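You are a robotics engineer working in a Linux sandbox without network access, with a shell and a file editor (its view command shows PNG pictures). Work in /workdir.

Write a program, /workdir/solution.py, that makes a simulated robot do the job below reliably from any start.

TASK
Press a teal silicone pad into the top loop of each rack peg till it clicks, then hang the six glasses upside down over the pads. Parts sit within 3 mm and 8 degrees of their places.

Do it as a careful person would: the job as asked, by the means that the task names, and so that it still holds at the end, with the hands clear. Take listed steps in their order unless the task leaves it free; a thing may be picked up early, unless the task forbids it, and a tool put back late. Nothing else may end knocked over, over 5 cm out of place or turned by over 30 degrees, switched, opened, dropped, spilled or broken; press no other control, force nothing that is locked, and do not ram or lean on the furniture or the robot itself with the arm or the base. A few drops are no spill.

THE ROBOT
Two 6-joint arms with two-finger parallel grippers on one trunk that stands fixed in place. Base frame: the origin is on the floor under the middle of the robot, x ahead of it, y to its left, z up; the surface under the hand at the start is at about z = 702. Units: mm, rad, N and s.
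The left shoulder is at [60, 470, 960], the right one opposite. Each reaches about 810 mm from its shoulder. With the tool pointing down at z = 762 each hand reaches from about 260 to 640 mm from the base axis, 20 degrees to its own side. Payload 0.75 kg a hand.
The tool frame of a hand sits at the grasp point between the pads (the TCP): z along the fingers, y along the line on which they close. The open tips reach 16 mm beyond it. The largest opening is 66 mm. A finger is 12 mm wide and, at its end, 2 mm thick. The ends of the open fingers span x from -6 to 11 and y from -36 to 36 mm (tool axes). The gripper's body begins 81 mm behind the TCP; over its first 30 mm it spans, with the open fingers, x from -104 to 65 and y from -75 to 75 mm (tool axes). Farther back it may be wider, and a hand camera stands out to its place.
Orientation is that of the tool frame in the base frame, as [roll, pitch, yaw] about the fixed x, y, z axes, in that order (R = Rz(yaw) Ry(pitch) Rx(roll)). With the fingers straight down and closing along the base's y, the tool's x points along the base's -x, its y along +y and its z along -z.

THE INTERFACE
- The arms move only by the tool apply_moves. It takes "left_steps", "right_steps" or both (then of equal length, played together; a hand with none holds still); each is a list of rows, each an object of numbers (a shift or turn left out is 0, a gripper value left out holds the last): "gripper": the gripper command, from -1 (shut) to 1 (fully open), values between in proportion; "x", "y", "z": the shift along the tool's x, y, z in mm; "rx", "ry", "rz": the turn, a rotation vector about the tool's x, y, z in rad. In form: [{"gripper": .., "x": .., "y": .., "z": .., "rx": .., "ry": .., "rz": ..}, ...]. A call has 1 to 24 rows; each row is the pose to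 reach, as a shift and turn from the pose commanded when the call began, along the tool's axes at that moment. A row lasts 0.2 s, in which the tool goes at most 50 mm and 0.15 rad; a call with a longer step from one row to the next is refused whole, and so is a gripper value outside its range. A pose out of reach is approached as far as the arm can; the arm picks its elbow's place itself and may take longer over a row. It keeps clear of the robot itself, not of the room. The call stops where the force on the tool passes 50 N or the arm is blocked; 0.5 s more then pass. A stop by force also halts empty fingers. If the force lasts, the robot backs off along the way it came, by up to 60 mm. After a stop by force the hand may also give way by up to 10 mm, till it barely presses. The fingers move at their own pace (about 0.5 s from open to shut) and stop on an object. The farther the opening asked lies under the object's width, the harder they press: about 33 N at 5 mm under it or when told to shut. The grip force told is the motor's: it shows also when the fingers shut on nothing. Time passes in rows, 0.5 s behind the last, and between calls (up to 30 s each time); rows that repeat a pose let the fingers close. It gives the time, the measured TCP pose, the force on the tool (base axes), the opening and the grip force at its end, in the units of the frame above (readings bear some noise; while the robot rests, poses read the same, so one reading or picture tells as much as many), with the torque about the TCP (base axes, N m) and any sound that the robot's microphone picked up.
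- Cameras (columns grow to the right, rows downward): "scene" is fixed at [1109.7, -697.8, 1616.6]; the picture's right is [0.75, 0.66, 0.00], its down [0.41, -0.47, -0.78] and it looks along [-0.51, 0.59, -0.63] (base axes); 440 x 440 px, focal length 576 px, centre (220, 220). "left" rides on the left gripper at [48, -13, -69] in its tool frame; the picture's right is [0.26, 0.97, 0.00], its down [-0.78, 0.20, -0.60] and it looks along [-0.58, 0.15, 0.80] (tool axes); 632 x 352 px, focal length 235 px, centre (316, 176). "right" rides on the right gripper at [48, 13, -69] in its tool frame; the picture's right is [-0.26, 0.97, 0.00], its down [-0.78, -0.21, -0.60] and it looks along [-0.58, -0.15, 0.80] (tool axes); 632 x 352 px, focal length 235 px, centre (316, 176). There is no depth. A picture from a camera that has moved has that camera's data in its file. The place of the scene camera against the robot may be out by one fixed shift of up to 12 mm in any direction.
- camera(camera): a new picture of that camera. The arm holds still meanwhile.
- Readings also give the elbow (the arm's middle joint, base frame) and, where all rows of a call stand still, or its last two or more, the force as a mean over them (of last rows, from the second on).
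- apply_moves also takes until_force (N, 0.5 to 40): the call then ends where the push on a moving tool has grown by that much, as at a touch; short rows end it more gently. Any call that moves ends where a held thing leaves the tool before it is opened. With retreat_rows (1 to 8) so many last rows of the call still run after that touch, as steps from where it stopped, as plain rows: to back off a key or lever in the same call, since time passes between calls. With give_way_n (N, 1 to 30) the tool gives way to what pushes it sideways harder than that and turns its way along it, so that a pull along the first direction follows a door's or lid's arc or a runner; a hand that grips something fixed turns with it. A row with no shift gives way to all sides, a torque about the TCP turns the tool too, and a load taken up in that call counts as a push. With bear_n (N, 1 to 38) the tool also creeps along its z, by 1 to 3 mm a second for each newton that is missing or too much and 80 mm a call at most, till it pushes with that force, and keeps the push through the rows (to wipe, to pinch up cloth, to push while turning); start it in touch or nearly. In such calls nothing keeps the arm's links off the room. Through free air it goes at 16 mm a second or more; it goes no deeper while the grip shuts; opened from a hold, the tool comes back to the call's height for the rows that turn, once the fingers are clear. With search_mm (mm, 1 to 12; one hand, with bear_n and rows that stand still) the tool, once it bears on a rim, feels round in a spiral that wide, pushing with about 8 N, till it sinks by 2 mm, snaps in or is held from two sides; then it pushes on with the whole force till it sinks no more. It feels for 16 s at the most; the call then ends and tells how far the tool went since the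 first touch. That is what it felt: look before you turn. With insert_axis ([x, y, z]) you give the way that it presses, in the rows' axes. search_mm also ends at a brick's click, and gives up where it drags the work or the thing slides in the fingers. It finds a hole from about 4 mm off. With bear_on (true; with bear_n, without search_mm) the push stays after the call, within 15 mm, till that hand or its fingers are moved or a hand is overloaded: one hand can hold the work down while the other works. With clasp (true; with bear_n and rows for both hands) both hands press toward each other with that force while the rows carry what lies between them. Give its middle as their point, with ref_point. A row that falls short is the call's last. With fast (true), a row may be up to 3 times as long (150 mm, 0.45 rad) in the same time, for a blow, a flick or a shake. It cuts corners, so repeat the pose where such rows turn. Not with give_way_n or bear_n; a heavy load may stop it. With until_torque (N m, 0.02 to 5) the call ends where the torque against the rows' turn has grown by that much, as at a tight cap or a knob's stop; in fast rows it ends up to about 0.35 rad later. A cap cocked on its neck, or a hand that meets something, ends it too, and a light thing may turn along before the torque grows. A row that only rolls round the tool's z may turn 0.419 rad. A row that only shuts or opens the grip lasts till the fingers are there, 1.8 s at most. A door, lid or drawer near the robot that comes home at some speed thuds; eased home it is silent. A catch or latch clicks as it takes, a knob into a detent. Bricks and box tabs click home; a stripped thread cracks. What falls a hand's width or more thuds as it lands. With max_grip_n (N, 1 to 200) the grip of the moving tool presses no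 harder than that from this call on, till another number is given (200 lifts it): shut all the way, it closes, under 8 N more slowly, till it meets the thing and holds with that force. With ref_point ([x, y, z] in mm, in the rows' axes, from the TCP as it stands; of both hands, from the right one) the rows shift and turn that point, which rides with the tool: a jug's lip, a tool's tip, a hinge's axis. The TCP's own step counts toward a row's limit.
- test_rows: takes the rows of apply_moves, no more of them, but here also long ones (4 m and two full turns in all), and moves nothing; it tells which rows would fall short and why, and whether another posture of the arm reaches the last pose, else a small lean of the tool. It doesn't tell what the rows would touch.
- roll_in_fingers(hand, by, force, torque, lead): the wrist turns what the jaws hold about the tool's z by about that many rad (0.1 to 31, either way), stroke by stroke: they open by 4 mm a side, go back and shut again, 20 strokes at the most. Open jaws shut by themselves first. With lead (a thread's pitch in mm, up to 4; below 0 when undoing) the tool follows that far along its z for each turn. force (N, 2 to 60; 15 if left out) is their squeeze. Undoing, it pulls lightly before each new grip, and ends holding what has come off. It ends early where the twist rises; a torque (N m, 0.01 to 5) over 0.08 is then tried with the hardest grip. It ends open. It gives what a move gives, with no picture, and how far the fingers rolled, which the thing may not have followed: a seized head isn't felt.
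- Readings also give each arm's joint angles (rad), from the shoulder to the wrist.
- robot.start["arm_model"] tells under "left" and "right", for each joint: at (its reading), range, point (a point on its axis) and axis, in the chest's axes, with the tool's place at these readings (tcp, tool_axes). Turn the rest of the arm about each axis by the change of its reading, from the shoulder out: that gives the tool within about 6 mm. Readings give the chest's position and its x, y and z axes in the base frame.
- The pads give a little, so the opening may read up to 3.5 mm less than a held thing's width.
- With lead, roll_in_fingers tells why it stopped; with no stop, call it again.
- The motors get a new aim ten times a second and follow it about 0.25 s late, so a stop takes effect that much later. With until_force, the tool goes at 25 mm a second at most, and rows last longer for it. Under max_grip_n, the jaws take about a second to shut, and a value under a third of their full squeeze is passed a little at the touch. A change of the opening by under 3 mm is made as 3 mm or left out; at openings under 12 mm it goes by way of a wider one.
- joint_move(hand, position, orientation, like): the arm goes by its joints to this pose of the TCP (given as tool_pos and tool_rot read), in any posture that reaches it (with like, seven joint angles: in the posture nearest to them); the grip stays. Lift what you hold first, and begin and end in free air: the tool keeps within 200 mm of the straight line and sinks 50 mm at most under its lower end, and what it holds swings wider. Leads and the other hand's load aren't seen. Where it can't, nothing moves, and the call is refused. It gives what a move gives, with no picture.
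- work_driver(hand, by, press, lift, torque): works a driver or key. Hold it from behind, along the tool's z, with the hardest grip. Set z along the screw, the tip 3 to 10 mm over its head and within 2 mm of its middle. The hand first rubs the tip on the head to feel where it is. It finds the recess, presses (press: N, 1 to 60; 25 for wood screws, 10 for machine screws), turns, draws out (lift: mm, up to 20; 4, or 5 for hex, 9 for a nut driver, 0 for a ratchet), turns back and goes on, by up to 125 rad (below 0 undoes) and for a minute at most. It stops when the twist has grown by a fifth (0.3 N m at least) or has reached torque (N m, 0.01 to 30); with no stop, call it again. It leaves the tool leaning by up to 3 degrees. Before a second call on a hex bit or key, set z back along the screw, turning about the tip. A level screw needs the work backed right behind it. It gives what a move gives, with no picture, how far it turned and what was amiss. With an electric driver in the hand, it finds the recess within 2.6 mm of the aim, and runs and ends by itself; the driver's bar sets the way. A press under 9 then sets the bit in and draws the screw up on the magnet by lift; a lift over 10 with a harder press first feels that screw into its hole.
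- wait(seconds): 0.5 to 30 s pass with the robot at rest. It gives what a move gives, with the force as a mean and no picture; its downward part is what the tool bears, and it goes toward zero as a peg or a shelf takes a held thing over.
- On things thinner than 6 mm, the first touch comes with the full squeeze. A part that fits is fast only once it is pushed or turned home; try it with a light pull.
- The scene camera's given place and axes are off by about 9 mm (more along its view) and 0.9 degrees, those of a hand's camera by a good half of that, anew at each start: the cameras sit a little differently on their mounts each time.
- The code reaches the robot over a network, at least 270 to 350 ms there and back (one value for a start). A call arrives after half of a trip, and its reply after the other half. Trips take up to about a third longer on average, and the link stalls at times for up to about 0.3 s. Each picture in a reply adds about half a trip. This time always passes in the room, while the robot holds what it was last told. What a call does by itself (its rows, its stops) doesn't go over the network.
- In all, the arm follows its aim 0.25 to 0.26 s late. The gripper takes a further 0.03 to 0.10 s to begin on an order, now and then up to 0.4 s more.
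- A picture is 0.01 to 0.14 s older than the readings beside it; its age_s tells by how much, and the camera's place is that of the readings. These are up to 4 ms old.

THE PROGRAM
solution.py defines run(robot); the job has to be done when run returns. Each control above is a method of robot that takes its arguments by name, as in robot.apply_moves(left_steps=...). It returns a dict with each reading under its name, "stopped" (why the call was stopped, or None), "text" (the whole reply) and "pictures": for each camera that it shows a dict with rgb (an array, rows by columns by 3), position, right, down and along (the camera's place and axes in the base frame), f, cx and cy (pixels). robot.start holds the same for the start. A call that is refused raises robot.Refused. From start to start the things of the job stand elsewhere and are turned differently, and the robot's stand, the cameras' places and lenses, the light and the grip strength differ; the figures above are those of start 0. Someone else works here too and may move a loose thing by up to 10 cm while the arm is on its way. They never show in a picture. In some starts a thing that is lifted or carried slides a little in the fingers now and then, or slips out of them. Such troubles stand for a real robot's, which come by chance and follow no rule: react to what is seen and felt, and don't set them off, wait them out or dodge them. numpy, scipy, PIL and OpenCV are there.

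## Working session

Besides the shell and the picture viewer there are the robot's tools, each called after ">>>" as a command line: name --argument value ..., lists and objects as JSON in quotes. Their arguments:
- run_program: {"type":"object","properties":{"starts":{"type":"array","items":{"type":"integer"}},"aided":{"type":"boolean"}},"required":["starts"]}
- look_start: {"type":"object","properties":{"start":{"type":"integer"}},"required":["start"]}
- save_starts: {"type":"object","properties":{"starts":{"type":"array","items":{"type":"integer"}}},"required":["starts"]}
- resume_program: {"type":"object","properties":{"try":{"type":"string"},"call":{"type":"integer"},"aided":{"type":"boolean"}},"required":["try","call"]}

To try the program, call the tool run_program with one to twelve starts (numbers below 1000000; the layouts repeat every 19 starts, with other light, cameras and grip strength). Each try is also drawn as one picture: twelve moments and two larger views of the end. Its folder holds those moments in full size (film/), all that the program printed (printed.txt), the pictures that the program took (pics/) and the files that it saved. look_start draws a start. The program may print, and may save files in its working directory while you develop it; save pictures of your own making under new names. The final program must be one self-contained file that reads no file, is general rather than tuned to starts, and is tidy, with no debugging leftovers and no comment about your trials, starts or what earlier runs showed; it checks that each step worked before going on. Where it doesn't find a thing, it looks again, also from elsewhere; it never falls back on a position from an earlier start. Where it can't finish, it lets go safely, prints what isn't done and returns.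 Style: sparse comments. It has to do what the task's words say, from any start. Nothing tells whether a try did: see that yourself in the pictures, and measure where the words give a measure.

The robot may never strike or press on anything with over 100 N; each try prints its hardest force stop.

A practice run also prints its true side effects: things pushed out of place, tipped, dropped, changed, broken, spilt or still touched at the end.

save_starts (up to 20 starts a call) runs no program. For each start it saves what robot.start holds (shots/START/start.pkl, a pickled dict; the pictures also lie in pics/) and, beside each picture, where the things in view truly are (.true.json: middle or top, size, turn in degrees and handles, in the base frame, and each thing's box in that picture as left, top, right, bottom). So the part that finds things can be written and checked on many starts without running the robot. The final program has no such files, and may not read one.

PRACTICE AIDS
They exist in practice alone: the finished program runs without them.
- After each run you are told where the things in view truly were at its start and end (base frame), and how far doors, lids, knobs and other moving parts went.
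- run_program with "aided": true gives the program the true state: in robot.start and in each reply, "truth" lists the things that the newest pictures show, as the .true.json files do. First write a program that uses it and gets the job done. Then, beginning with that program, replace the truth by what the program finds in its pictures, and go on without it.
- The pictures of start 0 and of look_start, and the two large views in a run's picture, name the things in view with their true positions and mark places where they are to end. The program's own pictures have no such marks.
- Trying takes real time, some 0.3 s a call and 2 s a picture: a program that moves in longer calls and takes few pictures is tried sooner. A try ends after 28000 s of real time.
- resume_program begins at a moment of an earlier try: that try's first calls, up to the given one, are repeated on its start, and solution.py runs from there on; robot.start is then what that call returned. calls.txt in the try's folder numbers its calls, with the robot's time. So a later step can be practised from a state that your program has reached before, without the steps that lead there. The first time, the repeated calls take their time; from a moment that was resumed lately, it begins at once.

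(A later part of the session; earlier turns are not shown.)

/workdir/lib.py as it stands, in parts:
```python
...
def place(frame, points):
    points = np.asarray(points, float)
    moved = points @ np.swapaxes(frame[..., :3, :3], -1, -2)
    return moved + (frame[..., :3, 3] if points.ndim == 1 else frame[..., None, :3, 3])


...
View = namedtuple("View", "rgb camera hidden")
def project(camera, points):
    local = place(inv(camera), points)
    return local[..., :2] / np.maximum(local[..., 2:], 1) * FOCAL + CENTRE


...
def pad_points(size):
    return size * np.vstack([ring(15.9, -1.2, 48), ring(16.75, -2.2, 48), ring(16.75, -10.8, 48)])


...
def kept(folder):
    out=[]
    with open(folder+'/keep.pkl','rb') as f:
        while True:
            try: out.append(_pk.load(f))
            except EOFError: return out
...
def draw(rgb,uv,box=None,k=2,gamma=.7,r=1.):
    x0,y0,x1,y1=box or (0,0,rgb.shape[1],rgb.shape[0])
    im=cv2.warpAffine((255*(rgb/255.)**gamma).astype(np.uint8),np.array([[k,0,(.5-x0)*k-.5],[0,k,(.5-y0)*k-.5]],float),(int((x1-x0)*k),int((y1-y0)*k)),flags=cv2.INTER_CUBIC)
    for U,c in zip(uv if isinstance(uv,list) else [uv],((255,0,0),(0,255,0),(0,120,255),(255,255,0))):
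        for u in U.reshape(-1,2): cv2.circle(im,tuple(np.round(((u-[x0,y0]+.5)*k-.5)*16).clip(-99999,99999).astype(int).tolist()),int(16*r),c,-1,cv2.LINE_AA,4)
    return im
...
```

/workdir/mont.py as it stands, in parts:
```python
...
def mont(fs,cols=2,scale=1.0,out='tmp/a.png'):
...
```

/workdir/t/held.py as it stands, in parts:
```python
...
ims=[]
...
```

>>> run_program --starts '[1,2,3]' --aided true

```text
start 1: the program ran to its end; ended at 1829 s after 889 calls; force stops 0; side effects: drip tray was pushed out of place; picture: runs/048_start1/film.png
truly, at the start (base frame, mm): embossed glass middle [371.0, 392.0, 764.0], turned 136.0 degrees; embossed glass middle [561.0, 312.0, 764.0], turned 93.0 degrees; embossed glass middle [418.0, 177.0, 764.0], turned 144.0 degrees; embossed glass middle [552.0, 142.0, 764.0], turned 24.0 degrees; embossed glass middle [695.0, 306.0, 764.0], turned 107.0 degrees; embossed glass middle [699.0, 152.0, 764.0], turned 84.0 degrees; silicone pad middle [366.0, -76.0, 720.0], turned -110.0 degrees; silicone pad middle [368.0, -395.0, 720.0], turned 88.0 degrees; silicone pad middle [212.0, -242.0, 720.0], turned -22.0 degrees; silicone pad middle [454.0, -246.0, 720.0], turned 103.0 degrees; silicone pad middle [386.0, -332.0, 720.0], turned -69.0 degrees; silicone pad middle [396.0, -205.0, 720.0], turned -6.0 degrees; glass rack middle [546.0, -65.0, 826.0], turned -91.0 degrees; drip tray middle [546.0, -65.0, 720.0], turned -91.0 degrees; folded paper middle [516.0, -364.0, 717.0], its own corners [[521.0, -301.0, 725.0], [505.0, -426.0, 712.0], [512.0, -427.0, 712.0], [526.0, -301.0, 725.0]], 100% lying open; folded paper middle [618.0, -305.0, 719.0], its own corners [[554.0, -357.0, 720.0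], [652.0, -313.0, 712.0], [620.0, -271.0, 712.0], [551.0, -353.0, 720.0]], 100% lying open
truly, at the end (base frame, mm): embossed glass middle [445.0, -208.0, 847.0], turned 40.0 degrees; embossed glass middle [506.0, -136.0, 847.0], turned 44.0 degrees; embossed glass middle [346.0, -123.0, 847.0], turned -180.0 degrees; embossed glass middle [385.0, -278.0, 847.0], turned -109.0 degrees; embossed glass middle [408.0, -52.0, 847.0], turned -86.0 degrees; embossed glass middle [286.0, -194.0, 847.0], turned 115.0 degrees; glass rack middle [402.0, -158.0, 826.0], turned -131.0 degrees; folded paper middle [516.0, -364.0, 717.0], its own corners [[521.0, -301.0, 725.0], [505.0, -426.0, 712.0], [512.0, -427.0, 712.0], [526.0, -301.0, 725.0]], 100% lying open; tea box flap middle [743.0, -377.0, 1001.0], turned to 127.9 degrees (shut 0.0, open 160.0); crisp box middle [425.0, -600.0, 736.0], turned -112.0 degrees; drip tray middle [401.0, -159.0, 720.0], turned -131.0 degrees; folded paper middle [560.0, -415.0, 715.0], its own corners [[579.0, -356.0, 712.0], [534.0, -472.0, 720.0], [541.0, -475.0, 719.0], [584.0, -358.0, 712.0]], 100% lying open; folded paper middle [571.0, -453.0, 723.0], its own corners [[506.0, -454.0, 723.0], [636.0, -459.0, 725.0], [636.0, -452.0, 724.0], [506.0, -448.0, 723.0]], 100% lying open; folded paper middle [575.0, -399.0, 720.0], its own corners [[516.0, -385.0, 718.0], [600.0, -425.0, 717.0], [610.0, -390.0, 715.0], [517.0, -380.0, 717.0]], 100% lying open
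truly, parts that move: tea box flap turns from 0 (shut) to 160 (open) degrees: 127.9 at the start, 127.9 to 127.9 on the way, 127.9 at the end; left table drawer slides from 0 (shut) to 440 (open) mm: 0 at the start, 0 to 0 on the way, 0 at the end
Gave up a step: the rack wasn't found
Not done: the rack isn't back in its place

start 2: the program ran to its end; ended at 2125 s after 986 calls; force stops 0; side effects: crisp box was pushed out of place; picture: runs/048_start2/film.png
truly, at the start (base frame, mm): embossed glass middle [259.0, 490.0, 761.0], turned 22.0 degrees; embossed glass middle [445.0, 540.0, 761.0], turned -26.0 degrees; embossed glass middle [372.0, 335.0, 761.0], turned 56.0 degrees; embossed glass middle [343.0, 184.0, 761.0], turned 13.0 degrees; embossed glass middle [528.0, 464.0, 761.0], turned 91.0 degrees; embossed glass middle [675.0, 288.0, 761.0], turned 121.0 degrees; silicone pad middle [417.0, -72.0, 717.0], turned 109.0 degrees; silicone pad middle [513.0, -118.0, 717.0], turned 129.0 degrees; silicone pad middle [334.0, 44.0, 717.0], turned 163.0 degrees; silicone pad middle [454.0, -173.0, 717.0], turned 102.0 degrees; silicone pad middle [593.0, -56.0, 717.0], turned -61.0 degrees; silicone pad middle [540.0, -197.0, 717.0], turned -145.0 degrees; glass rack middle [521.0, 138.0, 823.0], turned -72.0 degrees; drip tray middle [521.0, 138.0, 717.0], turned -72.0 degrees
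truly, at the end (base frame, mm): embossed glass middle [577.0, 115.0, 844.0], turned -158.0 degrees; embossed glass middle [449.0, 100.0, 844.0], turned 49.0 degrees; embossed glass middle [566.0, 209.0, 844.0], turned -84.0 degrees; embossed glass middle [589.0, 23.0, 844.0], turned -42.0 degrees; embossed glass middle [438.0, 194.0, 844.0], turned 134.0 degrees; embossed glass middle [461.0, 8.0, 844.0], turned -2.0 degrees; glass rack middle [513.0, 116.0, 823.0], turned -83.0 degrees
truly, parts that move: tea box flap turns from 0 (shut) to 160 (open) degrees: 150.3 at the start, 150.3 to 150.3 on the way, 150.3 at the end; bottle flip cap turns from 0 (shut) to 150 (open) degrees: 128 at the start, 128 to 128 on the way, 128 at the end; left table drawer slides from 0 (shut) to 440 (open) mm: 79.9 at the start, 79.9 to 79.9 on the way, 79.9 at the end
Gave up a step: the rack wasn't found
Not done: the rack isn't back in its place

start 3: the program ran to its end; ended at 2384 s after 1277 calls; force stops 0; side effects: none; picture: runs/048_start3/film.png
truly, at the start (base frame, mm): embossed glass middle [355.0, 323.0, 755.0], turned -19.0 degrees; embossed glass middle [603.0, 403.0, 755.0], turned -156.0 degrees; embossed glass middle [367.0, 165.0, 755.0], turned -87.0 degrees; embossed glass middle [492.0, 158.0, 755.0], turned 27.0 degrees; embossed glass middle [661.0, 269.0, 755.0], turned -168.0 degrees; embossed glass middle [624.0, 114.0, 755.0], turned 72.0 degrees; silicone pad middle [382.0, 63.0, 711.0], turned 65.0 degrees; silicone pad middle [562.0, -302.0, 711.0], turned 155.0 degrees; silicone pad middle [264.0, -343.0, 711.0], turned 178.0 degrees; silicone pad middle [495.0, -355.0, 711.0], turned -74.0 degrees; silicone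 pad middle [421.0, -299.0, 711.0], turned 113.0 degrees; silicone pad middle [405.0, -118.0, 711.0], turned 130.0 degrees; glass rack middle [560.0, -97.0, 817.0], turned -82.0 degrees; drip tray middle [560.0, -97.0, 710.0], turned -82.0 degrees
truly, at the end (base frame, mm): embossed glass middle [632.0, -131.0, 838.0], turned -169.0 degrees; embossed glass middle [641.0, -220.0, 838.0], turned 0.0 degrees; embossed glass middle [503.0, -141.0, 838.0], turned 66.0 degrees; embossed glass middle [623.0, -37.0, 838.0], turned 98.0 degrees; embossed glass middle [495.0, -51.0, 838.0], turned -157.0 degrees; embossed glass middle [511.0, -231.0, 838.0], turned -34.0 degrees
truly, parts that move: tea box flap turns from 0 (shut) to 160 (open) degrees: 131 at the start, 131 to 131 on the way, 131 at the end
Gave up a step: the rack doesn't slide to its place
```

```bash
cd /workdir && for s in 1 2 3; do echo == $s; ./L 048_start$s | grep 'FAILED\|TRUEOFF\|hung\|END\| ! ' | grep -v snap | cut -c1-150; done
```

```text
== 1
439 914 hung [0.41 -1.01 1.06] [-0.41 -0.18] 0.53 off [1.79 0.91]
439 914 TRUEOFF 1 [2.69 1.65] err [-0.9 -0.75] tilt 180 rack [(402.0, -158.0, -131.0)]
451 933 hung [0.33 -0.02 -0.04] [-0.19 -0.24] 0.56 off [0.3 0.03]
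451 933 TRUEOFF 1 [1.41 0.12] err [-1.11 -0.1 ] tilt 180 rack [(402.0, -158.0, -131.0)]
498 1035 hung [-0.94 -0.31 0.88] [-0.7 0.47] 0.62 off [0.63 -0.7 ]
498 1035 TRUEOFF 4 [1.41 0.13] err [-0.78 -0.83] tilt 180 rack [(402.0, -158.0, -131.0)]
544 1136 hung [0.82 -1.58 -0.22] [-0.43 0.82] 0.52 off [2.02 0.17]
544 1136 TRUEOFF 0 [1.37 -0.36] err [0.65 0.53] tilt 180 rack [(402.0, -158.0, -131.0)]
556 1156 hung [0.21 -1.4 0.06] [-0.75 0.66] 0.54 off [1.4 0.52]
556 1156 TRUEOFF 0 [0.86 0.51] err [0.54 0.02] tilt 180 rack [(402.0, -158.0, -131.0)]
600 1251 hung [1.42 -0.89 -0.5 ] [-0.62 1.05] 0.52 off [1.65 0.49]
600 1251 TRUEOFF 2 [0.98 -0.18] err [0.67 0.67] tilt 180 rack [(402.0, -158.0, -131.0)]
613 1272 hung [0.79 -0.17 1.41] [-0. 0.42] 0.53 off [1.36 0.14]
613 1272 TRUEOFF 2 [0.98 -0.18] err [0.38 0.32] tilt 180 rack [(402.0, -158.0, -131.0)]
660 1374 hung [-0.98 0.3 0.56] [-0.48 -0.25] 0.58 off [0.58 -0.26]
660 1374 TRUEOFF 3 [0.58 -1.29] err [-0. 1.03] tilt 180 rack [(402.0, -158.0, -131.0)]
670 1395 FAILED a glass isn't where it was seen
694 1444 ! left hand out of reach, approached as far as the arm can row 1 (row 1: joint 2 at its end (1 is at the shoulder); short by 4.0 mm and 0.0 r
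696 1447 ! left hand out of reach, approached as far as the arm can row 2 (row 2: joint 2 at its end (1 is at the shoulder); short by 3.0 mm and 0.0 r
746 1556 hung [-0.68 0.41 0.54] [-0.62 0.35] 0.57 off [0.17 -0.18]
746 1556 TRUEOFF 5 [1.36 -0.39] err [-1.18 0.21] tilt 180 rack [(402.0, -158.0, -131.0)]
752 1571 hung [-1.88 -0.51 1.36] [-0.22 0.04] 0.53 off [0.68 0.21]
752 1571 TRUEOFF 0 [0.87 0.5 ] err [-0.19 -0.29] tilt 180 rack [(402.0, -158.0, -131.0)]
757 1580 hung [-1.14 -1.47 1.68] [-0.65 -0.18] 0.53 off [0.65 -0.33]
757 1580 TRUEOFF 1 [1.41 -0.12] err [-0.76 -0.2 ] tilt 180 rack [(402.0, -158.0, -131.0)]
762 1589 hung [-1.03 -0.91 1.94] [-0.11 0.14] 0.53 off [1.49 0.2 ]
762 1589 TRUEOFF 2 [1.16 0.81] err [0.33 -0.61] tilt 180 rack [(402.0, -158.0, -131.0)]
768 1604 hung [-4.14 0.36 2.18] [-0.22 -0.15] 0.58 off [0.63 -0.35]
768 1604 TRUEOFF 3 [0.59 -1.29] err [0.04 0.94] tilt 180 rack [(402.0, -158.0, -131.0)]
773 1613 hung [-2.11 1.68 0.88] [0.68 -0.78] 0.55 off [2.14 0.21]
773 1613 TRUEOFF 4 [1.33 0.48] err [0.81 -0.28] tilt 180 rack [(402.0, -158.0, -131.0)]
782 1628 hung [-2.19 1.71 0.38] [0.75 -0.32] 0.58 off [2.82 0.55]
782 1628 TRUEOFF 4 [2.66 0.97] err [0.17 -0.42] tilt 180 rack [(402.0, -158.0, -131.0)]
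793 1646 hung [-2.19 0.99 0.06] [0.72 -0.46] 0.55 off [2.47 0.09]
793 1646 TRUEOFF 4 [1.33 0.48] err [1.14 -0.39] tilt 180 rack [(402.0, -158.0, -131.0)]
808 1670 hung [-2.21 1.66 0.18] [0.41 -0.6 ] 0.57 off [2.93 0.48]
808 1670 TRUEOFF 4 [2.66 0.97] err [0.28 -0.48] tilt 180 rack [(402.0, -158.0, -131.0)]
819 1688 hung [-1.67 1.3 -0.26] [0.54 -0.41] 0.57 off [1.82 0.52]
819 1688 TRUEOFF 4 [1.33 0.48] err [0.49 0.04] tilt 180 rack [(402.0, -158.0, -131.0)]
824 1698 hung [-2.68 0.35 2.87] [-0.34 0.12] 0.55 off [0.22 -0.13]
824 1698 TRUEOFF 5 [1.36 -0.38] err [-1.15 0.24] tilt 180 rack [(402.0, -158.0, -131.0)]
837 1725 FAILED the rack wasn't found
845 1741 FAILED the rack wasn't found
853 1756 FAILED the rack wasn't found
861 1772 FAILED the rack wasn't found
869 1788 FAILED the rack wasn't found
877 1804 FAILED the rack wasn't found
885 1820 FAILED the rack wasn't found
889 1829 END {1: np.float64(0.7267220926874245), 4: np.float64(1.8900050636506047), 0: np.float64(0.7085039010321338), 2: np.float64(1.500471930968703
== 2
349 747 FAILED a pad doesn't click in
453 972 hung [0.21 1.21 0.93] [0.02 -0.46] 0.56 off [-0.55 -1.51]
453 972 TRUEOFF 1 [0.73 -1.21] err [-1.28 -0.3 ] tilt 180 rack [(372.0, -215.0, -104.0)]
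465 992 hung [-0.05 0.36 -0.38] [-0. -0.29] 0.55 off [-0.48 -0.37]
465 992 TRUEOFF 1 [0. 0.] err [-0.48 -0.37] tilt 180 rack [(372.0, -215.0, -104.0)]
490 1045 FAILED a glass's foot isn't made out
586 1259 hung [-1.62 2.09 0.4 ] [-0.06 -0.63] 0.59 off [2.62 1.68]
586 1259 TRUEOFF 4 [2.42 1.47] err [0.21 0.21] tilt 180 rack [(372.0, -215.0, -104.0)]
597 1278 hung [-1.87 0.45 0.27] [0.15 -0.72] 0.59 off [1.92 -0.18]
597 1278 TRUEOFF 4 [1.94 -0.47] err [-0.02 0.3 ] tilt 180 rack [(372.0, -215.0, -104.0)]
608 1296 hung [-1.02 1.09 -0.09] [-0.54 -1.37] 0.6 off [1.18 0.73]
608 1296 TRUEOFF 4 [1.21 0.73] err [-0.03 -0. ] tilt 180 rack [(372.0, -215.0, -104.0)]
635 1354 FAILED a glass's foot isn't made out
716 1538 hung [0.87 -0.4 0.65] [-1.3 -0.7] 0.52 off [0.86 0.12]
716 1538 TRUEOFF 0 [0.57 0.82] err [0.29 -0.7 ] tilt 180 rack [(372.0, -215.0, -104.0)]
758 1633 hung [1.24 -0.7 0.6 ] [-0.38 1.56] 0.55 off [0.68 0.91]
758 1633 TRUEOFF 2 [0.7 1.23] err [-0.02 -0.32] tilt 180 rack [(372.0, -215.0, -104.0)]
799 1722 hung [-2.45 0.61 1.03] [0.32 -0.67] 0.55 off [1.88 0.73]
799 1722 TRUEOFF 3 [1.9 1.18] err [-0.02 -0.45] tilt 180 rack [(372.0, -215.0, -104.0)]
814 1747 hung [-0.83 0.61 -0.04] [0.32 -0.73] 0.58 off [0.77 0.7 ]
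814 1747 TRUEOFF 3 [0.9 1.09] err [-0.13 -0.39] tilt 180 rack [(372.0, -215.0, -104.0)]
856 1842 hung [-0.07 0.14 0.7 ] [-1.28 0.1 ] 0.58 off [0.42 -0. ]
856 1842 TRUEOFF 5 [1.39 0.26] err [-0.97 -0.26] tilt 180 rack [(372.0, -215.0, -104.0)]
862 1857 hung [3.1 -0.3 1.11] [0.05 0.98] 0.53 off [1.08 1.1 ]
862 1857 TRUEOFF 0 [0.57 0.82] err [0.5 0.28] tilt 180 rack [(372.0, -215.0, -104.0)]
867 1866 hung [1.55 1.5 1.35] [0.23 0.97] 0.52 off [0.13 0.35]
867 1866 TRUEOFF 1 [0. 0.] err [0.13 0.35] tilt 180 rack [(372.0, -215.0, -104.0)]
872 1876 hung [1.53 2.13 2.2 ] [0.01 0.52] 0.57 off [0.22 0.32]
872 1876 TRUEOFF 2 [0.69 1.23] err [-0.47 -0.92] tilt 180 rack [(372.0, -215.0, -104.0)]
878 1891 hung [-1.23 2.03 2.79] [0.36 -0.67] 0.54 off [1. 0.54]
878 1891 TRUEOFF 3 [0.89 1.1 ] err [0.11 -0.56] tilt 180 rack [(372.0, -215.0, -105.0)]
883 1900 hung [-3.96 -0.16 3.11] [0.4 0.08] 0.61 off [0.92 0.22]
883 1900 TRUEOFF 4 [0.98 1.02] err [-0.07 -0.8 ] tilt 180 rack [(372.0, -215.0, -105.0)]
888 1909 hung [-2.68 2.1 3.49] [0.05 -0.2 ] 0.54 off [1.14 -0.2 ]
888 1909 TRUEOFF 5 [1.39 0.28] err [-0.25 -0.49] tilt 180 rack [(374.0, -215.0, -104.0)]
897 1931 FAILED the rack wasn't found
937 2011 FAILED the rack wasn't found
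946 2032 FAILED the rack wasn't found
955 2052 FAILED the rack wasn't found
964 2073 FAILED the rack wasn't found
973 2094 FAILED the rack wasn't found
982 2115 FAILED the rack wasn't found
986 2125 END {1: np.float64(0.3724222698865148), 4: np.float64(0.9403826490462194), 0: np.float64(1.5400305521348754), 2: np.float64(0.388390405955143
== 3
412 864 hung [-0.26 -0.29 0.12] [0.03 -0.05] 0.51 off [0.08 0.43]
412 864 TRUEOFF 1 [0.73 0.69] err [-0.65 -0.26] tilt 180 rack [(401.0, -172.0, -137.0)]
456 958 hung [-0.51 0.57 0.69] [-0.73 0.33] 0.58 off [0.41 0.35]
456 958 TRUEOFF 4 [1.41 -0.04] err [-1.01 0.39] tilt 180 rack [(401.0, -172.0, -137.0)]
508 1063 hung [1.52 -1.89 -0.7 ] [-0.58 0.43] 0.51 off [1.12 -0.5 ]
508 1063 TRUEOFF 0 [1.32 -0.51] err [-0.2 0.01] tilt 180 rack [(401.0, -172.0, -137.0)]
554 1161 hung [2.94 -1.66 -1.13] [-1.12 1.13] 0.53 off [2.52 0.76]
554 1161 TRUEOFF 2 [2.2 0.39] err [0.32 0.38] tilt 180 rack [(401.0, -172.0, -137.0)]
565 1180 hung [2.46 -0.87 -0.01] [-0.86 0.89] 0.53 off [2.88 0.05]
565 1180 TRUEOFF 2 [2.2 0.39] err [0.68 -0.34] tilt 180 rack [(401.0, -172.0, -137.0)]
575 1197 hung [2.43 -0.96 -0.09] [-1.03 1.19] 0.52 off [2.52 0.37]
575 1197 TRUEOFF 2 [2.2 0.39] err [0.31 -0.02] tilt 180 rack [(401.0, -172.0, -137.0)]
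591 1222 hung [1.96 -1.99 -0.06] [-0.96 1.05] 0.53 off [2.52 1.28]
591 1222 TRUEOFF 2 [2.49 1.34] err [0.03 -0.06] tilt 180 rack [(401.0, -172.0, -137.0)]
603 1242 hung [3.22 -2.02 -0.17] [-1.08 1.32] 0.52 off [3.36 0.82]
603 1242 TRUEOFF 2 [2.49 1.34] err [0.87 -0.53] tilt 180 rack [(401.0, -172.0, -137.0)]
612 1258 hung [2.31 -0.93 0.35] [-0.79 1.01] 0.52 off [2.87 0.58]
612 1258 TRUEOFF 2 [2.49 1.34] err [0.38 -0.76] tilt 180 rack [(401.0, -172.0, -137.0)]
659 1353 hung [-1.13 1.47 -0.39] [-0.35 -0.22] 0.52 off [1.69 1.34]
659 1353 TRUEOFF 3 [1.79 1.34] err [-0.11 -0. ] tilt 180 rack [(401.0, -172.0, -137.0)]
669 1371 hung [-1.88 1.79 -0.25] [-0.62 -0.56] 0.53 off [2.31 0.56]
669 1371 TRUEOFF 3 [2.24 -0.01] err [0.07 0.57] tilt 180 rack [(401.0, -172.0, -137.0)]
688 1400 hung [-0.65 0.99 0.18] [-0.49 -0.41] 0.51 off [1.34 0.64]
688 1400 TRUEOFF 3 [1.34 0.44] err [-0.01 0.19] tilt 180 rack [(401.0, -172.0, -137.0)]
735 1503 hung [-0.28 0.35 0.31] [-0.92 0.32] 0.52 off [0.22 0.92]
735 1503 TRUEOFF 5 [0.92 0.4 ] err [-0.7 0.52] tilt 180 rack [(401.0, -172.0, -137.0)]
741 1518 hung [0.11 1.11 0.84] [-0.28 0.73] 0.5 off [1.36 -0.13]
741 1518 TRUEOFF 0 [1.31 -0.54] err [0.05 0.41] tilt 180 rack [(401.0, -172.0, -137.0)]
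746 1526 hung [-0.49 0.66 2.08] [-1.08 -0.2 ] 0.5 off [0.85 -0.15]
746 1526 TRUEOFF 1 [0.84 0.55] err [0.01 -0.7 ] tilt 180 rack [(401.0, -172.0, -137.0)]
751 1536 hung [2.5 -0.23 2.91] [0.51 0.05] 0.54 off [1.85 0.3 ]
751 1536 TRUEOFF 2 [2.51 1.31] err [-0.66 -1.01] tilt 180 rack [(401.0, -172.0, -137.0)]
757 1550 hung [-2.14 2.93 2.16] [-0.56 -0.61] 0.52 off [1.35 0.73]
757 1550 TRUEOFF 3 [1.35 0.43] err [-0. 0.3] tilt 180 rack [(401.0, -172.0, -137.0)]
762 1559 hung [-0.36 1.27 2.54] [0.07 -0.21] 0.54 off [0.91 0.49]
762 1559 TRUEOFF 4 [1.4 0.2] err [-0.49 0.29] tilt 180 rack [(401.0, -172.0, -137.0)]
767 1568 hung [-0.63 0.55 3.86] [-0.58 0.93] 0.51 off [-0. 0.7]
767 1568 TRUEOFF 5 [1.45 1.71] err [-1.45 -1.01] tilt 180 rack [(401.0, -172.0, -137.0)]
841 1694 FAILED the rack doesn't slide to its place
915 1811 FAILED the rack doesn't slide to its place
983 1918 FAILED the rack doesn't slide to its place
1050 2025 FAILED the rack doesn't slide to its place
1123 2139 FAILED the rack doesn't slide to its place
1200 2259 FAILED the rack doesn't slide to its place
1273 2375 FAILED the rack doesn't slide to its place
1277 2383 END {1: np.float64(0.8600876074684219), 4: np.float64(1.033537614216318), 0: np.float64(1.3625860064597615), 2: np.float64(1.874166481399112
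```

View /workdir/runs/048_start2/film.png

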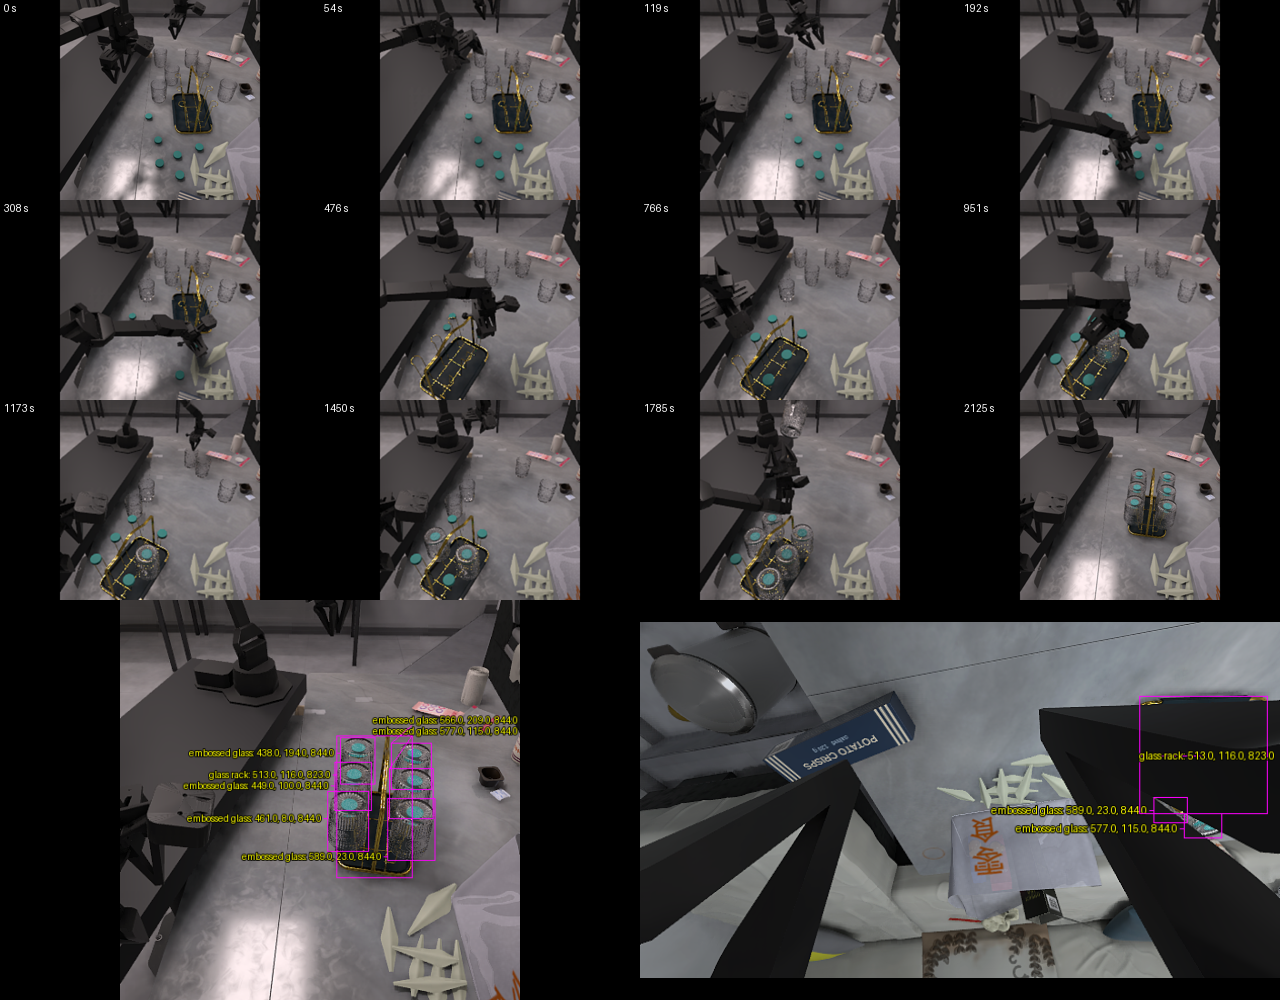

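```bash
cd /workdir && cat > t/moved.py <<'EOF'
import sys,glob; sys.path.insert(0,'/workdir')
from lib import *
last={}
for k in kept(sorted(glob.glob('runs/%s*'%sys.argv[1]))[-1]):
    for t in k['truth']:
        if sys.argv[2] in t['name']:
            key=(t['name'],tuple(t['centre']),t.get('yaw'))
            if key not in last: last[key]=1; print(k['n'],k['tag'],key,t.get('size'))
EOF
python t/moved.py 048_start2 crisp; ./L 048_start2 | grep -v 'true\|TRUE\|push\|snap\|detour' | awk '$1<370' | cut -c1-130
```

```text
70 over ('crisp box', (583.0, -407.0, 733.0), -93.0) [281.0, 74.0, 48.0]
250 held ('crisp box', (559.0, -566.0, 733.0), -62.0) [281.0, 74.0, 48.0]
/workdir/runs/048_start2
7 9 eye left [-4.42 0.32 -6.31 0.2 5.85 2.31] 0.92
15 22 eye right [-4.38 -3.75 -2.87 5.66 3.87 14.97] 0.95
18 29 find [55, 121, 52, 85]
57 121 rack [519.45 136.32 708.53] 17.36 99.82 zero [1.69 -0.19 0.34 -4.1 -1.28 0.07] [-0.09 -0.01 0.06 -0.61 1.73 1. ]
57 121 gauge [-3.07 4.19 -0.47] -0.64 size 100.0
57 121 None
67 148 survey 19 pads [[590.0, -58.0], [509.0, -119.0], [536.0, -200.0], [332.0, 44.0], [450.0, -175.0], [413.0, -73.0]] glasses [
67 148 in the way [0, 1, 3, 4, 5] [1]
70 156 glass [342. 182.5 708.53] [(([1.5, 0. , 0. ]), 0.47), (([87.75, 15. , 0. ]), 0.18)] lean 4.01
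75 167 pinch 3.2
75 167 aside [279. 168. 708.53]
80 179 in the way [0, 1, 3, 4, 5] []
83 186 pad right [449.18 -173.15 724.72] [-0.66 1.62 0.22] 1.0 lean 0.0
90 198 held [0.37 0.02 -0.29] 0.91 30.7
90 198 aside [291. -420. 724.5]
95 212 in the way [0, 1, 3, 4] []
97 216 pad right [412.63 -71.28 724.56] [-0.81 1.76 0.06] 0.92 lean 0.0
103 227 held [-0.5 -0.02 -0.08] 0.91 30.7
103 227 aside [255. -48. 724.5]
108 241 in the way [0, 1, 3] []
110 245 pad right [509.07 -118.4 724.68] [-0.24 0.92 0.18] 1.0 lean 0.0
116 256 held [-0.24 0.02 -1.19] 0.91 30.6
116 256 aside [255. 24. 724.5]
121 270 in the way [0, 2] []
123 272 pad right [331.27 44.34 725.17] [-0.27 0.46 0.67] 1.0 lean 0.0
128 281 held [-0.08 0.02 -0.1 ] 0.94 30.7
128 281 aside [339. -480. 724.5]
133 297 in the way [0] []
136 303 pad right [589.03 -56.59 724.24] [-0.83 1.22 -0.26] 1.0 lean 30.0
142 314 held [0.79 0.09 -0.54] 0.91 30.7
142 314 aside [411. -480. 724.5]
147 328 in the way [] []
174 392 survey 9 pads [[537.0, -199.0], [256.0, 24.0], [257.0, -48.0], [413.0, -484.0], [292.0, -421.0], [340.0, -482.0]] glasses 
174 392 in the way [] []
174 392 slide: off 462.8 [519.45 136.32] 17.36
174 392 hold -40.0 20.0 90.0 23.54 15
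182 414 lag [0. 0. 2.57 -5.97 4.48 -0.29] tilt [-0.14 -0.18] 5.8 [5.6 9.6 0.1]
184 419 lag [0. 0. 2.91 -5.33 3.71 -0.39] tilt [-0.1 -0.21] 5.8 [4.2 7. 0.4]
186 424 lag [0. 0. 3. -4.48 3.91 -0.29] tilt [-0.06 -0.14] 5.8 [4. 6.4 -0.6]
190 430 slide: off 13.91 [367.13 -214.37] -15.02
192 436 pad right [535.64 -198.25 724.51] [-0.97 0.78 0.01] 1.0 lean 0.0
200 450 settle 7 [-0.9 -0.1 -1.16]
203 454 held [-0.02 -0.02 -0.13] 0.94 30.7
206 461 held [0.02 -0. -0.09] 0.94 30.7
218 484 seated [-1.9 -0.7 2.15] 0.96
220 489 pad right [255.67 23.54 725.31] [-0.07 -0.23 0.81] 1.0 lean 0.0
227 501 held [-0.26 -0.16 -0.04] 0.94 30.6
230 509 held [-0.24 0.06 0.36] 0.82 30.7
240 528 seated [1.22 -0.31 2.57] 0.96
242 533 pad right [256.61 -47.36 725.47] [-0.09 0.25 0.97] 1.0 lean 0.0
247 542 held [-0.13 -0.13 0.2 ] 0.88 30.7
250 551 held [-0.15 0.17 0.13] 0.76 30.7
260 570 seated [0.87 -1.02 1.85] 1.0
262 574 pad right [410.45 -481.09 724.11] [-2.6 2.94 -0.39] 1.0 lean 0.0
267 583 held [-0.25 -0.17 -0.06] 0.94 30.7
270 591 held [-0.06 -0.04 0.34] 0.9 30.7
279 609 seated [0.11 -0.08 3.17] 1.0
282 617 pad right [291.52 -417.35 725.72] [-0.64 3.39 1.22] 1.0 lean 15.0
287 626 held [0.01 -0.28 -1.13] 0.88 30.7
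290 635 held [-0.23 0.26 1.54] 1.0 32.3
298 647 settle 8 [-0.23 -0.17 -0.12]
304 658 seated [-0.91 -0.16 3.53] 1.0
306 662 pad right [338.46 -478.93 724.77] [-1.49 3.44 0.27] 1.0 lean 0.0
311 672 held [-0.24 -0.31 -0.62] 0.91 30.7
314 679 held [-0.56 0.35 1.09] 0.94 32.3
327 703 held [-0.08 -0.08 -0.57] 0.91 32.5
338 724 held [0.06 0.1 0.01] 0.88 32.5
349 747 FAILED a pad doesn't click in
349 747 aside [291. -420. 723.99]
```

```bash
cd /workdir && ls runs/048_start2/pics | head -8; ls runs/048_start2/pics | wc -l; cat mont.py; ls runs/048_start2/film; python - <<'EOF'
import json,glob
for s in (2,21):
  for f in glob.glob('/workdir/shots/%d/pics/*.true.json'%s):
    t=json.load(open(f)); t=t['things'] if isinstance(t,dict) else t
    for x in t:
        if 'crisp' in x['name']: print(f,x)
EOF
```

```text
000_left.json
000_left.png
000_right.json
000_right.png
000_scene.json
000_scene.png
003_left.json
003_left.png
502
import sys
from PIL import Image, ImageDraw
def mont(fs,cols=2,scale=1.0,out='tmp/a.png'):
    ims=[Image.open(f).convert('RGB') if isinstance(f,str) else Image.fromarray(f) for f in fs]
    w=int(max(i.width for i in ims)*scale);h=int(max(i.height for i in ims)*scale)
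    W=Image.new('RGB',(w*cols,h*((len(ims)+cols-1)//cols)))
    for k,i in enumerate(ims):
        i=i.resize((int(i.width*scale),int(i.height*scale)),Image.LANCZOS)
        if isinstance(fs[k],str): ImageDraw.Draw(i).text((3,3),fs[k].split('/')[-1],fill=(255,255,0))
        W.paste(i,(w*(k%cols),h*(k//cols)))
    W.save(out)
if __name__=='__main__': mont(sys.argv[3:],int(sys.argv[1]),float(sys.argv[2]))
00_0s.png
01_54s.png
02_119s.png
03_192s.png
04_308s.png
05_476s.png
06_766s.png
07_951s.png
08_1173s.png
09_1450s.png
10_1785s.png
11_2125s.png
```

```bash
cd /workdir && d=runs/048_start2; ls $d/pics/*right.png | head -50 | tr '\n' ' ' | sed 's#runs/048_start2/pics/##g'; python mont.py 3 1 $d/film/0[0-5]*.png
```

```text
000_right.png 014_right.png 016_right.png 018_right.png 022_right.png 025_right.png 027_right.png 030_right.png 034_right.png 036_right.png 039_right.png 043_right.png 046_right.png 079_right.png 086_right.png 1000_right.png 1002_right.png 1004_right.png 1006_right.png 1009_right.png 1011_right.png 1013_right.png 1015_right.png 1018_right.png 1020_right.png 1022_right.png 1024_right.png 1027_right.png 1029_right.png 1031_right.png 1033_right.png 1036_right.png 1039_right.png 1041_right.png 1043_right.png 1046_right.png 1048_right.png 1050_right.png 106_right.png 114_right.png 123_right.png 129_right.png 138_right.png 144_right.png 152_right.png 158_right.png 167_right.png 174_right.png 183_right.png 191_right.png 
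```

View /workdir/tmp/a.png

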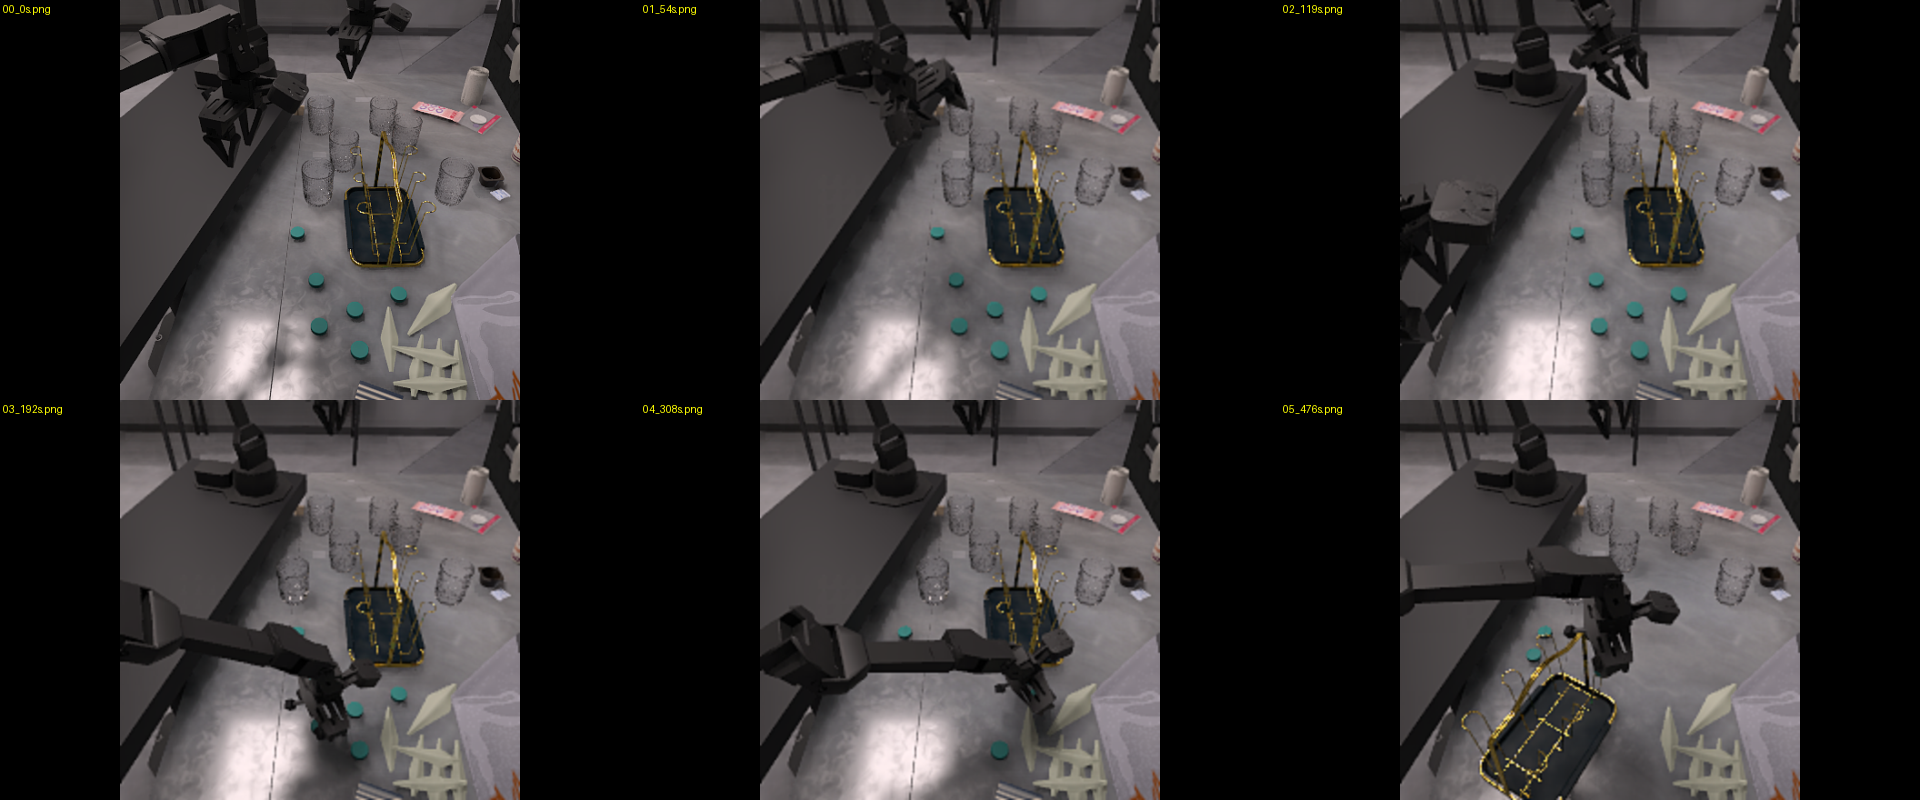

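```bash
cd /workdir && python - <<'EOF'
import json,glob,collections,numpy as np
D=collections.defaultdict(set)
for f in glob.glob('/workdir/shots/*/pics/*.true.json'):
    t=json.load(open(f)); t=t['things'] if isinstance(t,dict) else t
    for x in t:
        if 'centre' in x and 'size' in x and not any(w in x['name'] for w in ('embossed','silicone','rack','tray')):
            D[x['name']].add((*x['centre'][:2],x.get('foot_top_z',[0,0])[1]-x.get('foot_top_z',[0,0])[0],x.get('foot_top_z',[0,0])[1],*x['size'][:2]))
for k,v in D.items():
    v=np.array(list(v)); print(k,len(v),v.min(0),v.max(0))
EOF
./L 048_start2 | grep -v 'true\|TRUE\|detour' | awk '$1>=311 && $1<=350' | cut -c1-130;  ./L 048_start2 | grep -v 'true\|TRUE\|detour' | awk '($1>=466 && $1<=560)||($1>=610&&$1<=700)' | cut -c1-130
```

```text
311 672 held [-0.24 -0.31 -0.62] 0.91 30.7
314 679 held [-0.56 0.35 1.09] 0.94 32.3
319 689 push 5 5 [1.03 0.02 4.5 ] [-2.5 -3.4 20.4] 32.5
320 691 push 5 12 [1.16 -0. 4.39] [-0.2 -0.6 29.1] 32.5
321 692 push 5 19 [1.16 -0. 4.29] [-1.8 -3. 33.4] 32.5
322 694 push 5 26 [1.26 0.04 4.08] [-3. -1.9 37.3] 32.5
323 696 push 5 33 [1.8 -0.25 3.25] [-3. -3. 43.1] 32.5
324 698 push 5 39 [1.97 -0.3 2.85] [-1.7 -2.1 42. ] 32.5
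327 703 held [-0.08 -0.08 -0.57] 0.91 32.5
330 709 push 5 5 [0.37 0.44 3.65] [-0.2 -2.3 11.8] 32.5
331 711 push 5 12 [0.39 0.5 3.56] [1.5 0.1 17.1] 32.5
332 713 push 5 19 [0.39 0.46 3.44] [-0.8 -1.8 23.4] 32.5
333 715 push 5 26 [0.49 0.48 3.23] [2.3 -0.9 30.8] 32.5
334 717 push 5 33 [0.48 0.47 3.14] [0.6 -0.3 35.4] 32.5
335 718 push 5 39 [0.39 0.58 2.94] [3.5 2.4 44.2] 32.5
338 724 held [0.06 0.1 0.01] 0.88 32.5
342 731 push 5 5 [-0.47 -0.26 3.55] [-4. -0.2 17.4] 32.5
343 733 push 5 12 [-0.37 -0.21 3.44] [-3. -1.8 25.4] 32.5
344 735 push 5 19 [-0.3 -0.17 3.34] [-4.4 -1. 28.6] 32.5
345 737 push 5 26 [-0.28 -0.16 3.33] [-0.9 0.8 32.9] 32.5
346 739 push 5 33 [-0.19 -0.15 3.23] [0.1 0.9 36.1] 32.5
347 741 push 5 39 [-0.1 -0.16 3.13] [-2.3 0.1 48.2] 32.5
349 747 FAILED a pad doesn't click in
349 747 aside [291. -420. 723.99]
469 1002 glass [373.5 335.5 708. ] [(([-0.75, -0.75, -0.1 ]), 0.44)] lean 4.01
473 1011 pinch 3.4
473 1011 handover 400.0 0.0 430.0 90.0 30.0 0.41 [0.58 0.24 1. 0.85 1.31 -2.51] [0.74 0.71 1.22 2.26 1.58 -0.29]
475 1020 offered 3.4
479 1028 foot 100 [-0.88 -4.49 -0.01 -5.02 1.01 2.32] 0.56
481 1031 foot 70 [0.54 -2. 0.01 0.44 -0.05 0.39] 0.46
483 1034 foot 70 [3.11 -5.51 0.03 0.21 1.92 2.86] 0.45
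485 1036 foot 35 [-2.84 4.8 0. -2.15 0.61 -0.7 ] 0.34
487 1039 foot 35 [-0.32 2.11 -0. 0.77 -1.17 -2.12] 0.39
489 1042 foot 35 [-0.04 -0.79 0.01 0.32 0.4 0.28] 0.4
490 1045 FAILED a glass's foot isn't made out
490 1045 aside [255. 48. 707.9]
542 1162 survey 18 pads [] glasses [[280.0, 172.0], [260.0, 48.0], [674.0, 286.0], [530.0, 463.0], [447.0, 538.0]]
544 1166 glass [447. 538. 707.9] [(([0. , 0.75, 0. ]), 0.4)] lean 4.01
548 1176 pinch 3.5
548 1176 handover 400.0 0.0 430.0 90.0 30.0 0.4 [0.57 0.25 0.98 0.86 1.34 -2.47] [0.74 0.71 1.22 2.28 1.59 -0.25]
550 1186 offered 3.4
554 1194 foot 100 [0.07 -2.95 0.02 -1.58 -0.65 0.64] 0.56
556 1197 foot 70 [-0.96 -0.19 -0.01 0.12 0.14 -0.85] 0.51
558 1199 foot 70 [2.14 -3.62 -0.01 0.34 0.04 1.72] 0.47
560 1202 foot 35 [-1.27 3.04 -0.02 0.98 0.04 -2.7 ] 0.41
613 1310 glass [280.5 172. 707.9] [(([-0.75, 0. , -0.06]), 0.46)] lean 4.01
618 1320 pinch 3.7
618 1320 handover 400.0 0.0 430.0 90.0 30.0 0.4 [0.58 0.25 0.98 0.85 1.33 -2.48] [0.74 0.71 1.22 2.28 1.59 -0.26]
620 1329 offered 3.5
624 1337 foot 100 [1.93 -4.13 -0.02 -4.55 1.11 0.74] 0.53
626 1340 foot 70 [2. -4.2 0.01 -1.31 1.27 5.04] 0.47
628 1343 foot 70 [-4.09 1.5 0. -0.58 -0.27 -0.24] 0.38
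630 1346 foot 35 [-3.24 -0.77 -0.01 2.37 -0.89 -3.33] 0.38
632 1348 foot 35 [0.05 1.24 -0. -0.92 0.72 1.03] 0.37
634 1351 foot 35 [0.97 1.02 0. -0.04 0.06 -1.27] 0.38
635 1354 FAILED a glass's foot isn't made out
635 1354 aside [279. 168. 707.84]
675 1450 survey 12 pads [] glasses [[282.0, 174.0], [260.0, 48.0], [674.0, 284.0], [530.0, 462.0]]
677 1454 glass [259.5 47.5 707.84] [(([0.75, -1.5 , 0. ]), 0.47), (([69.75, -89.25, 0. ]), 0.22)] lean 4.01
682 1465 pinch 3.7
682 1465 handover 400.0 0.0 430.0 90.0 30.0 0.4 [0.58 0.24 0.99 0.86 1.32 -2.48] [0.74 0.71 1.22 2.28 1.59 -0.26]
684 1472 offered 3.4
688 1481 foot 100 [-0.02 3.81 -0.02 -5.61 1.62 -0.77] 0.6
690 1484 foot 70 [-0.26 -0.17 -0. 0.18 -0.36 -0.39] 0.59
692 1486 foot 70 [0.15 0.04 -0. -0.06 0.2 -0.23] 0.6
694 1488 foot 35 [-0.17 0.03 -0. 0.25 -0.02 -0.33] 0.57
696 1494 at [0.2 -0.19 -0.27 -0.56 0.23 0.19]
699 1500 hang 0 -160.0 6.21 0.51
```

```bash
cd /workdir && cat t/held.py; python - <<'EOF'
import sys; sys.path.insert(0,'/workdir')
from lib import *; from mont import mont
K=kept('runs/048_start2'); ims=[]
for k in K:
    if k['n'] in (270,314,338) and k['tag']=='held':
        v=View(*k['view']); ims.append(draw(v.rgb,project(v.camera,place(k['seen'],pad_points(k['size'])[::2])),(160,90,476,266),2,r=.6))
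    if k['n'] in (483,489,692) and k['tag']=='offer':
        v=View(*k['view']); ims.append(v.rgb)
mont(ims,2)
EOF
python - <<'EOF'
import json
print(json.load(open('/workdir/shots/0/pics/000_scene.true.json')) if 0 else '')
import glob; print(glob.glob('/workdir/shots/0/**',recursive=True)[:12])
EOF
```

```text
import sys,glob,time; sys.path.insert(0,'/workdir')
from lib import *
from mont import mont
ims=[]
for k in kept(sorted(glob.glob('/workdir/runs/'+sys.argv[1]+'*'))[-1]):
    if k['tag'] in sys.argv[2:]:
        v=View(*k['view']); G=k['guess']; size=k.get('size',1); T,q=fit_foot(v,G,k.get('spread',(.04,.04,.001,4,4,3)),size); print(k['n'],k['tag'],untwist(inv(G)@T)*[57,57,57,1,1,1],round(q,2))
        u=project(v.camera,place(T,size*glass_lines(place(inv(T),v.camera[:3,3]))[:,:3])); c=(u.min(0)+np.minimum(u.max(0),[632,352]))/2; r=max(np.ptp(u[:,0])/2+15,40)
        ims.append(draw(v.rgb,u,(c[0]-r,c[1]-r*.9,c[0]+r,c[1]+r*.9),k=200/r,r=.8))
mont(ims[:12],4)

['/workdir/shots/0/', '/workdir/shots/0/start.pkl', '/workdir/shots/0/pics', '/workdir/shots/0/pics/000_scene.png', '/workdir/shots/0/pics/000_left.json', '/workdir/shots/0/pics/000_left.png', '/workdir/shots/0/pics/000_scene.json', '/workdir/shots/0/pics/000_scene.true.json', '/workdir/shots/0/pics/000_right.true.json', '/workdir/shots/0/pics/000_right.png', '/workdir/shots/0/pics/000_left.true.json', '/workdir/shots/0/pics/000_right.json']
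```

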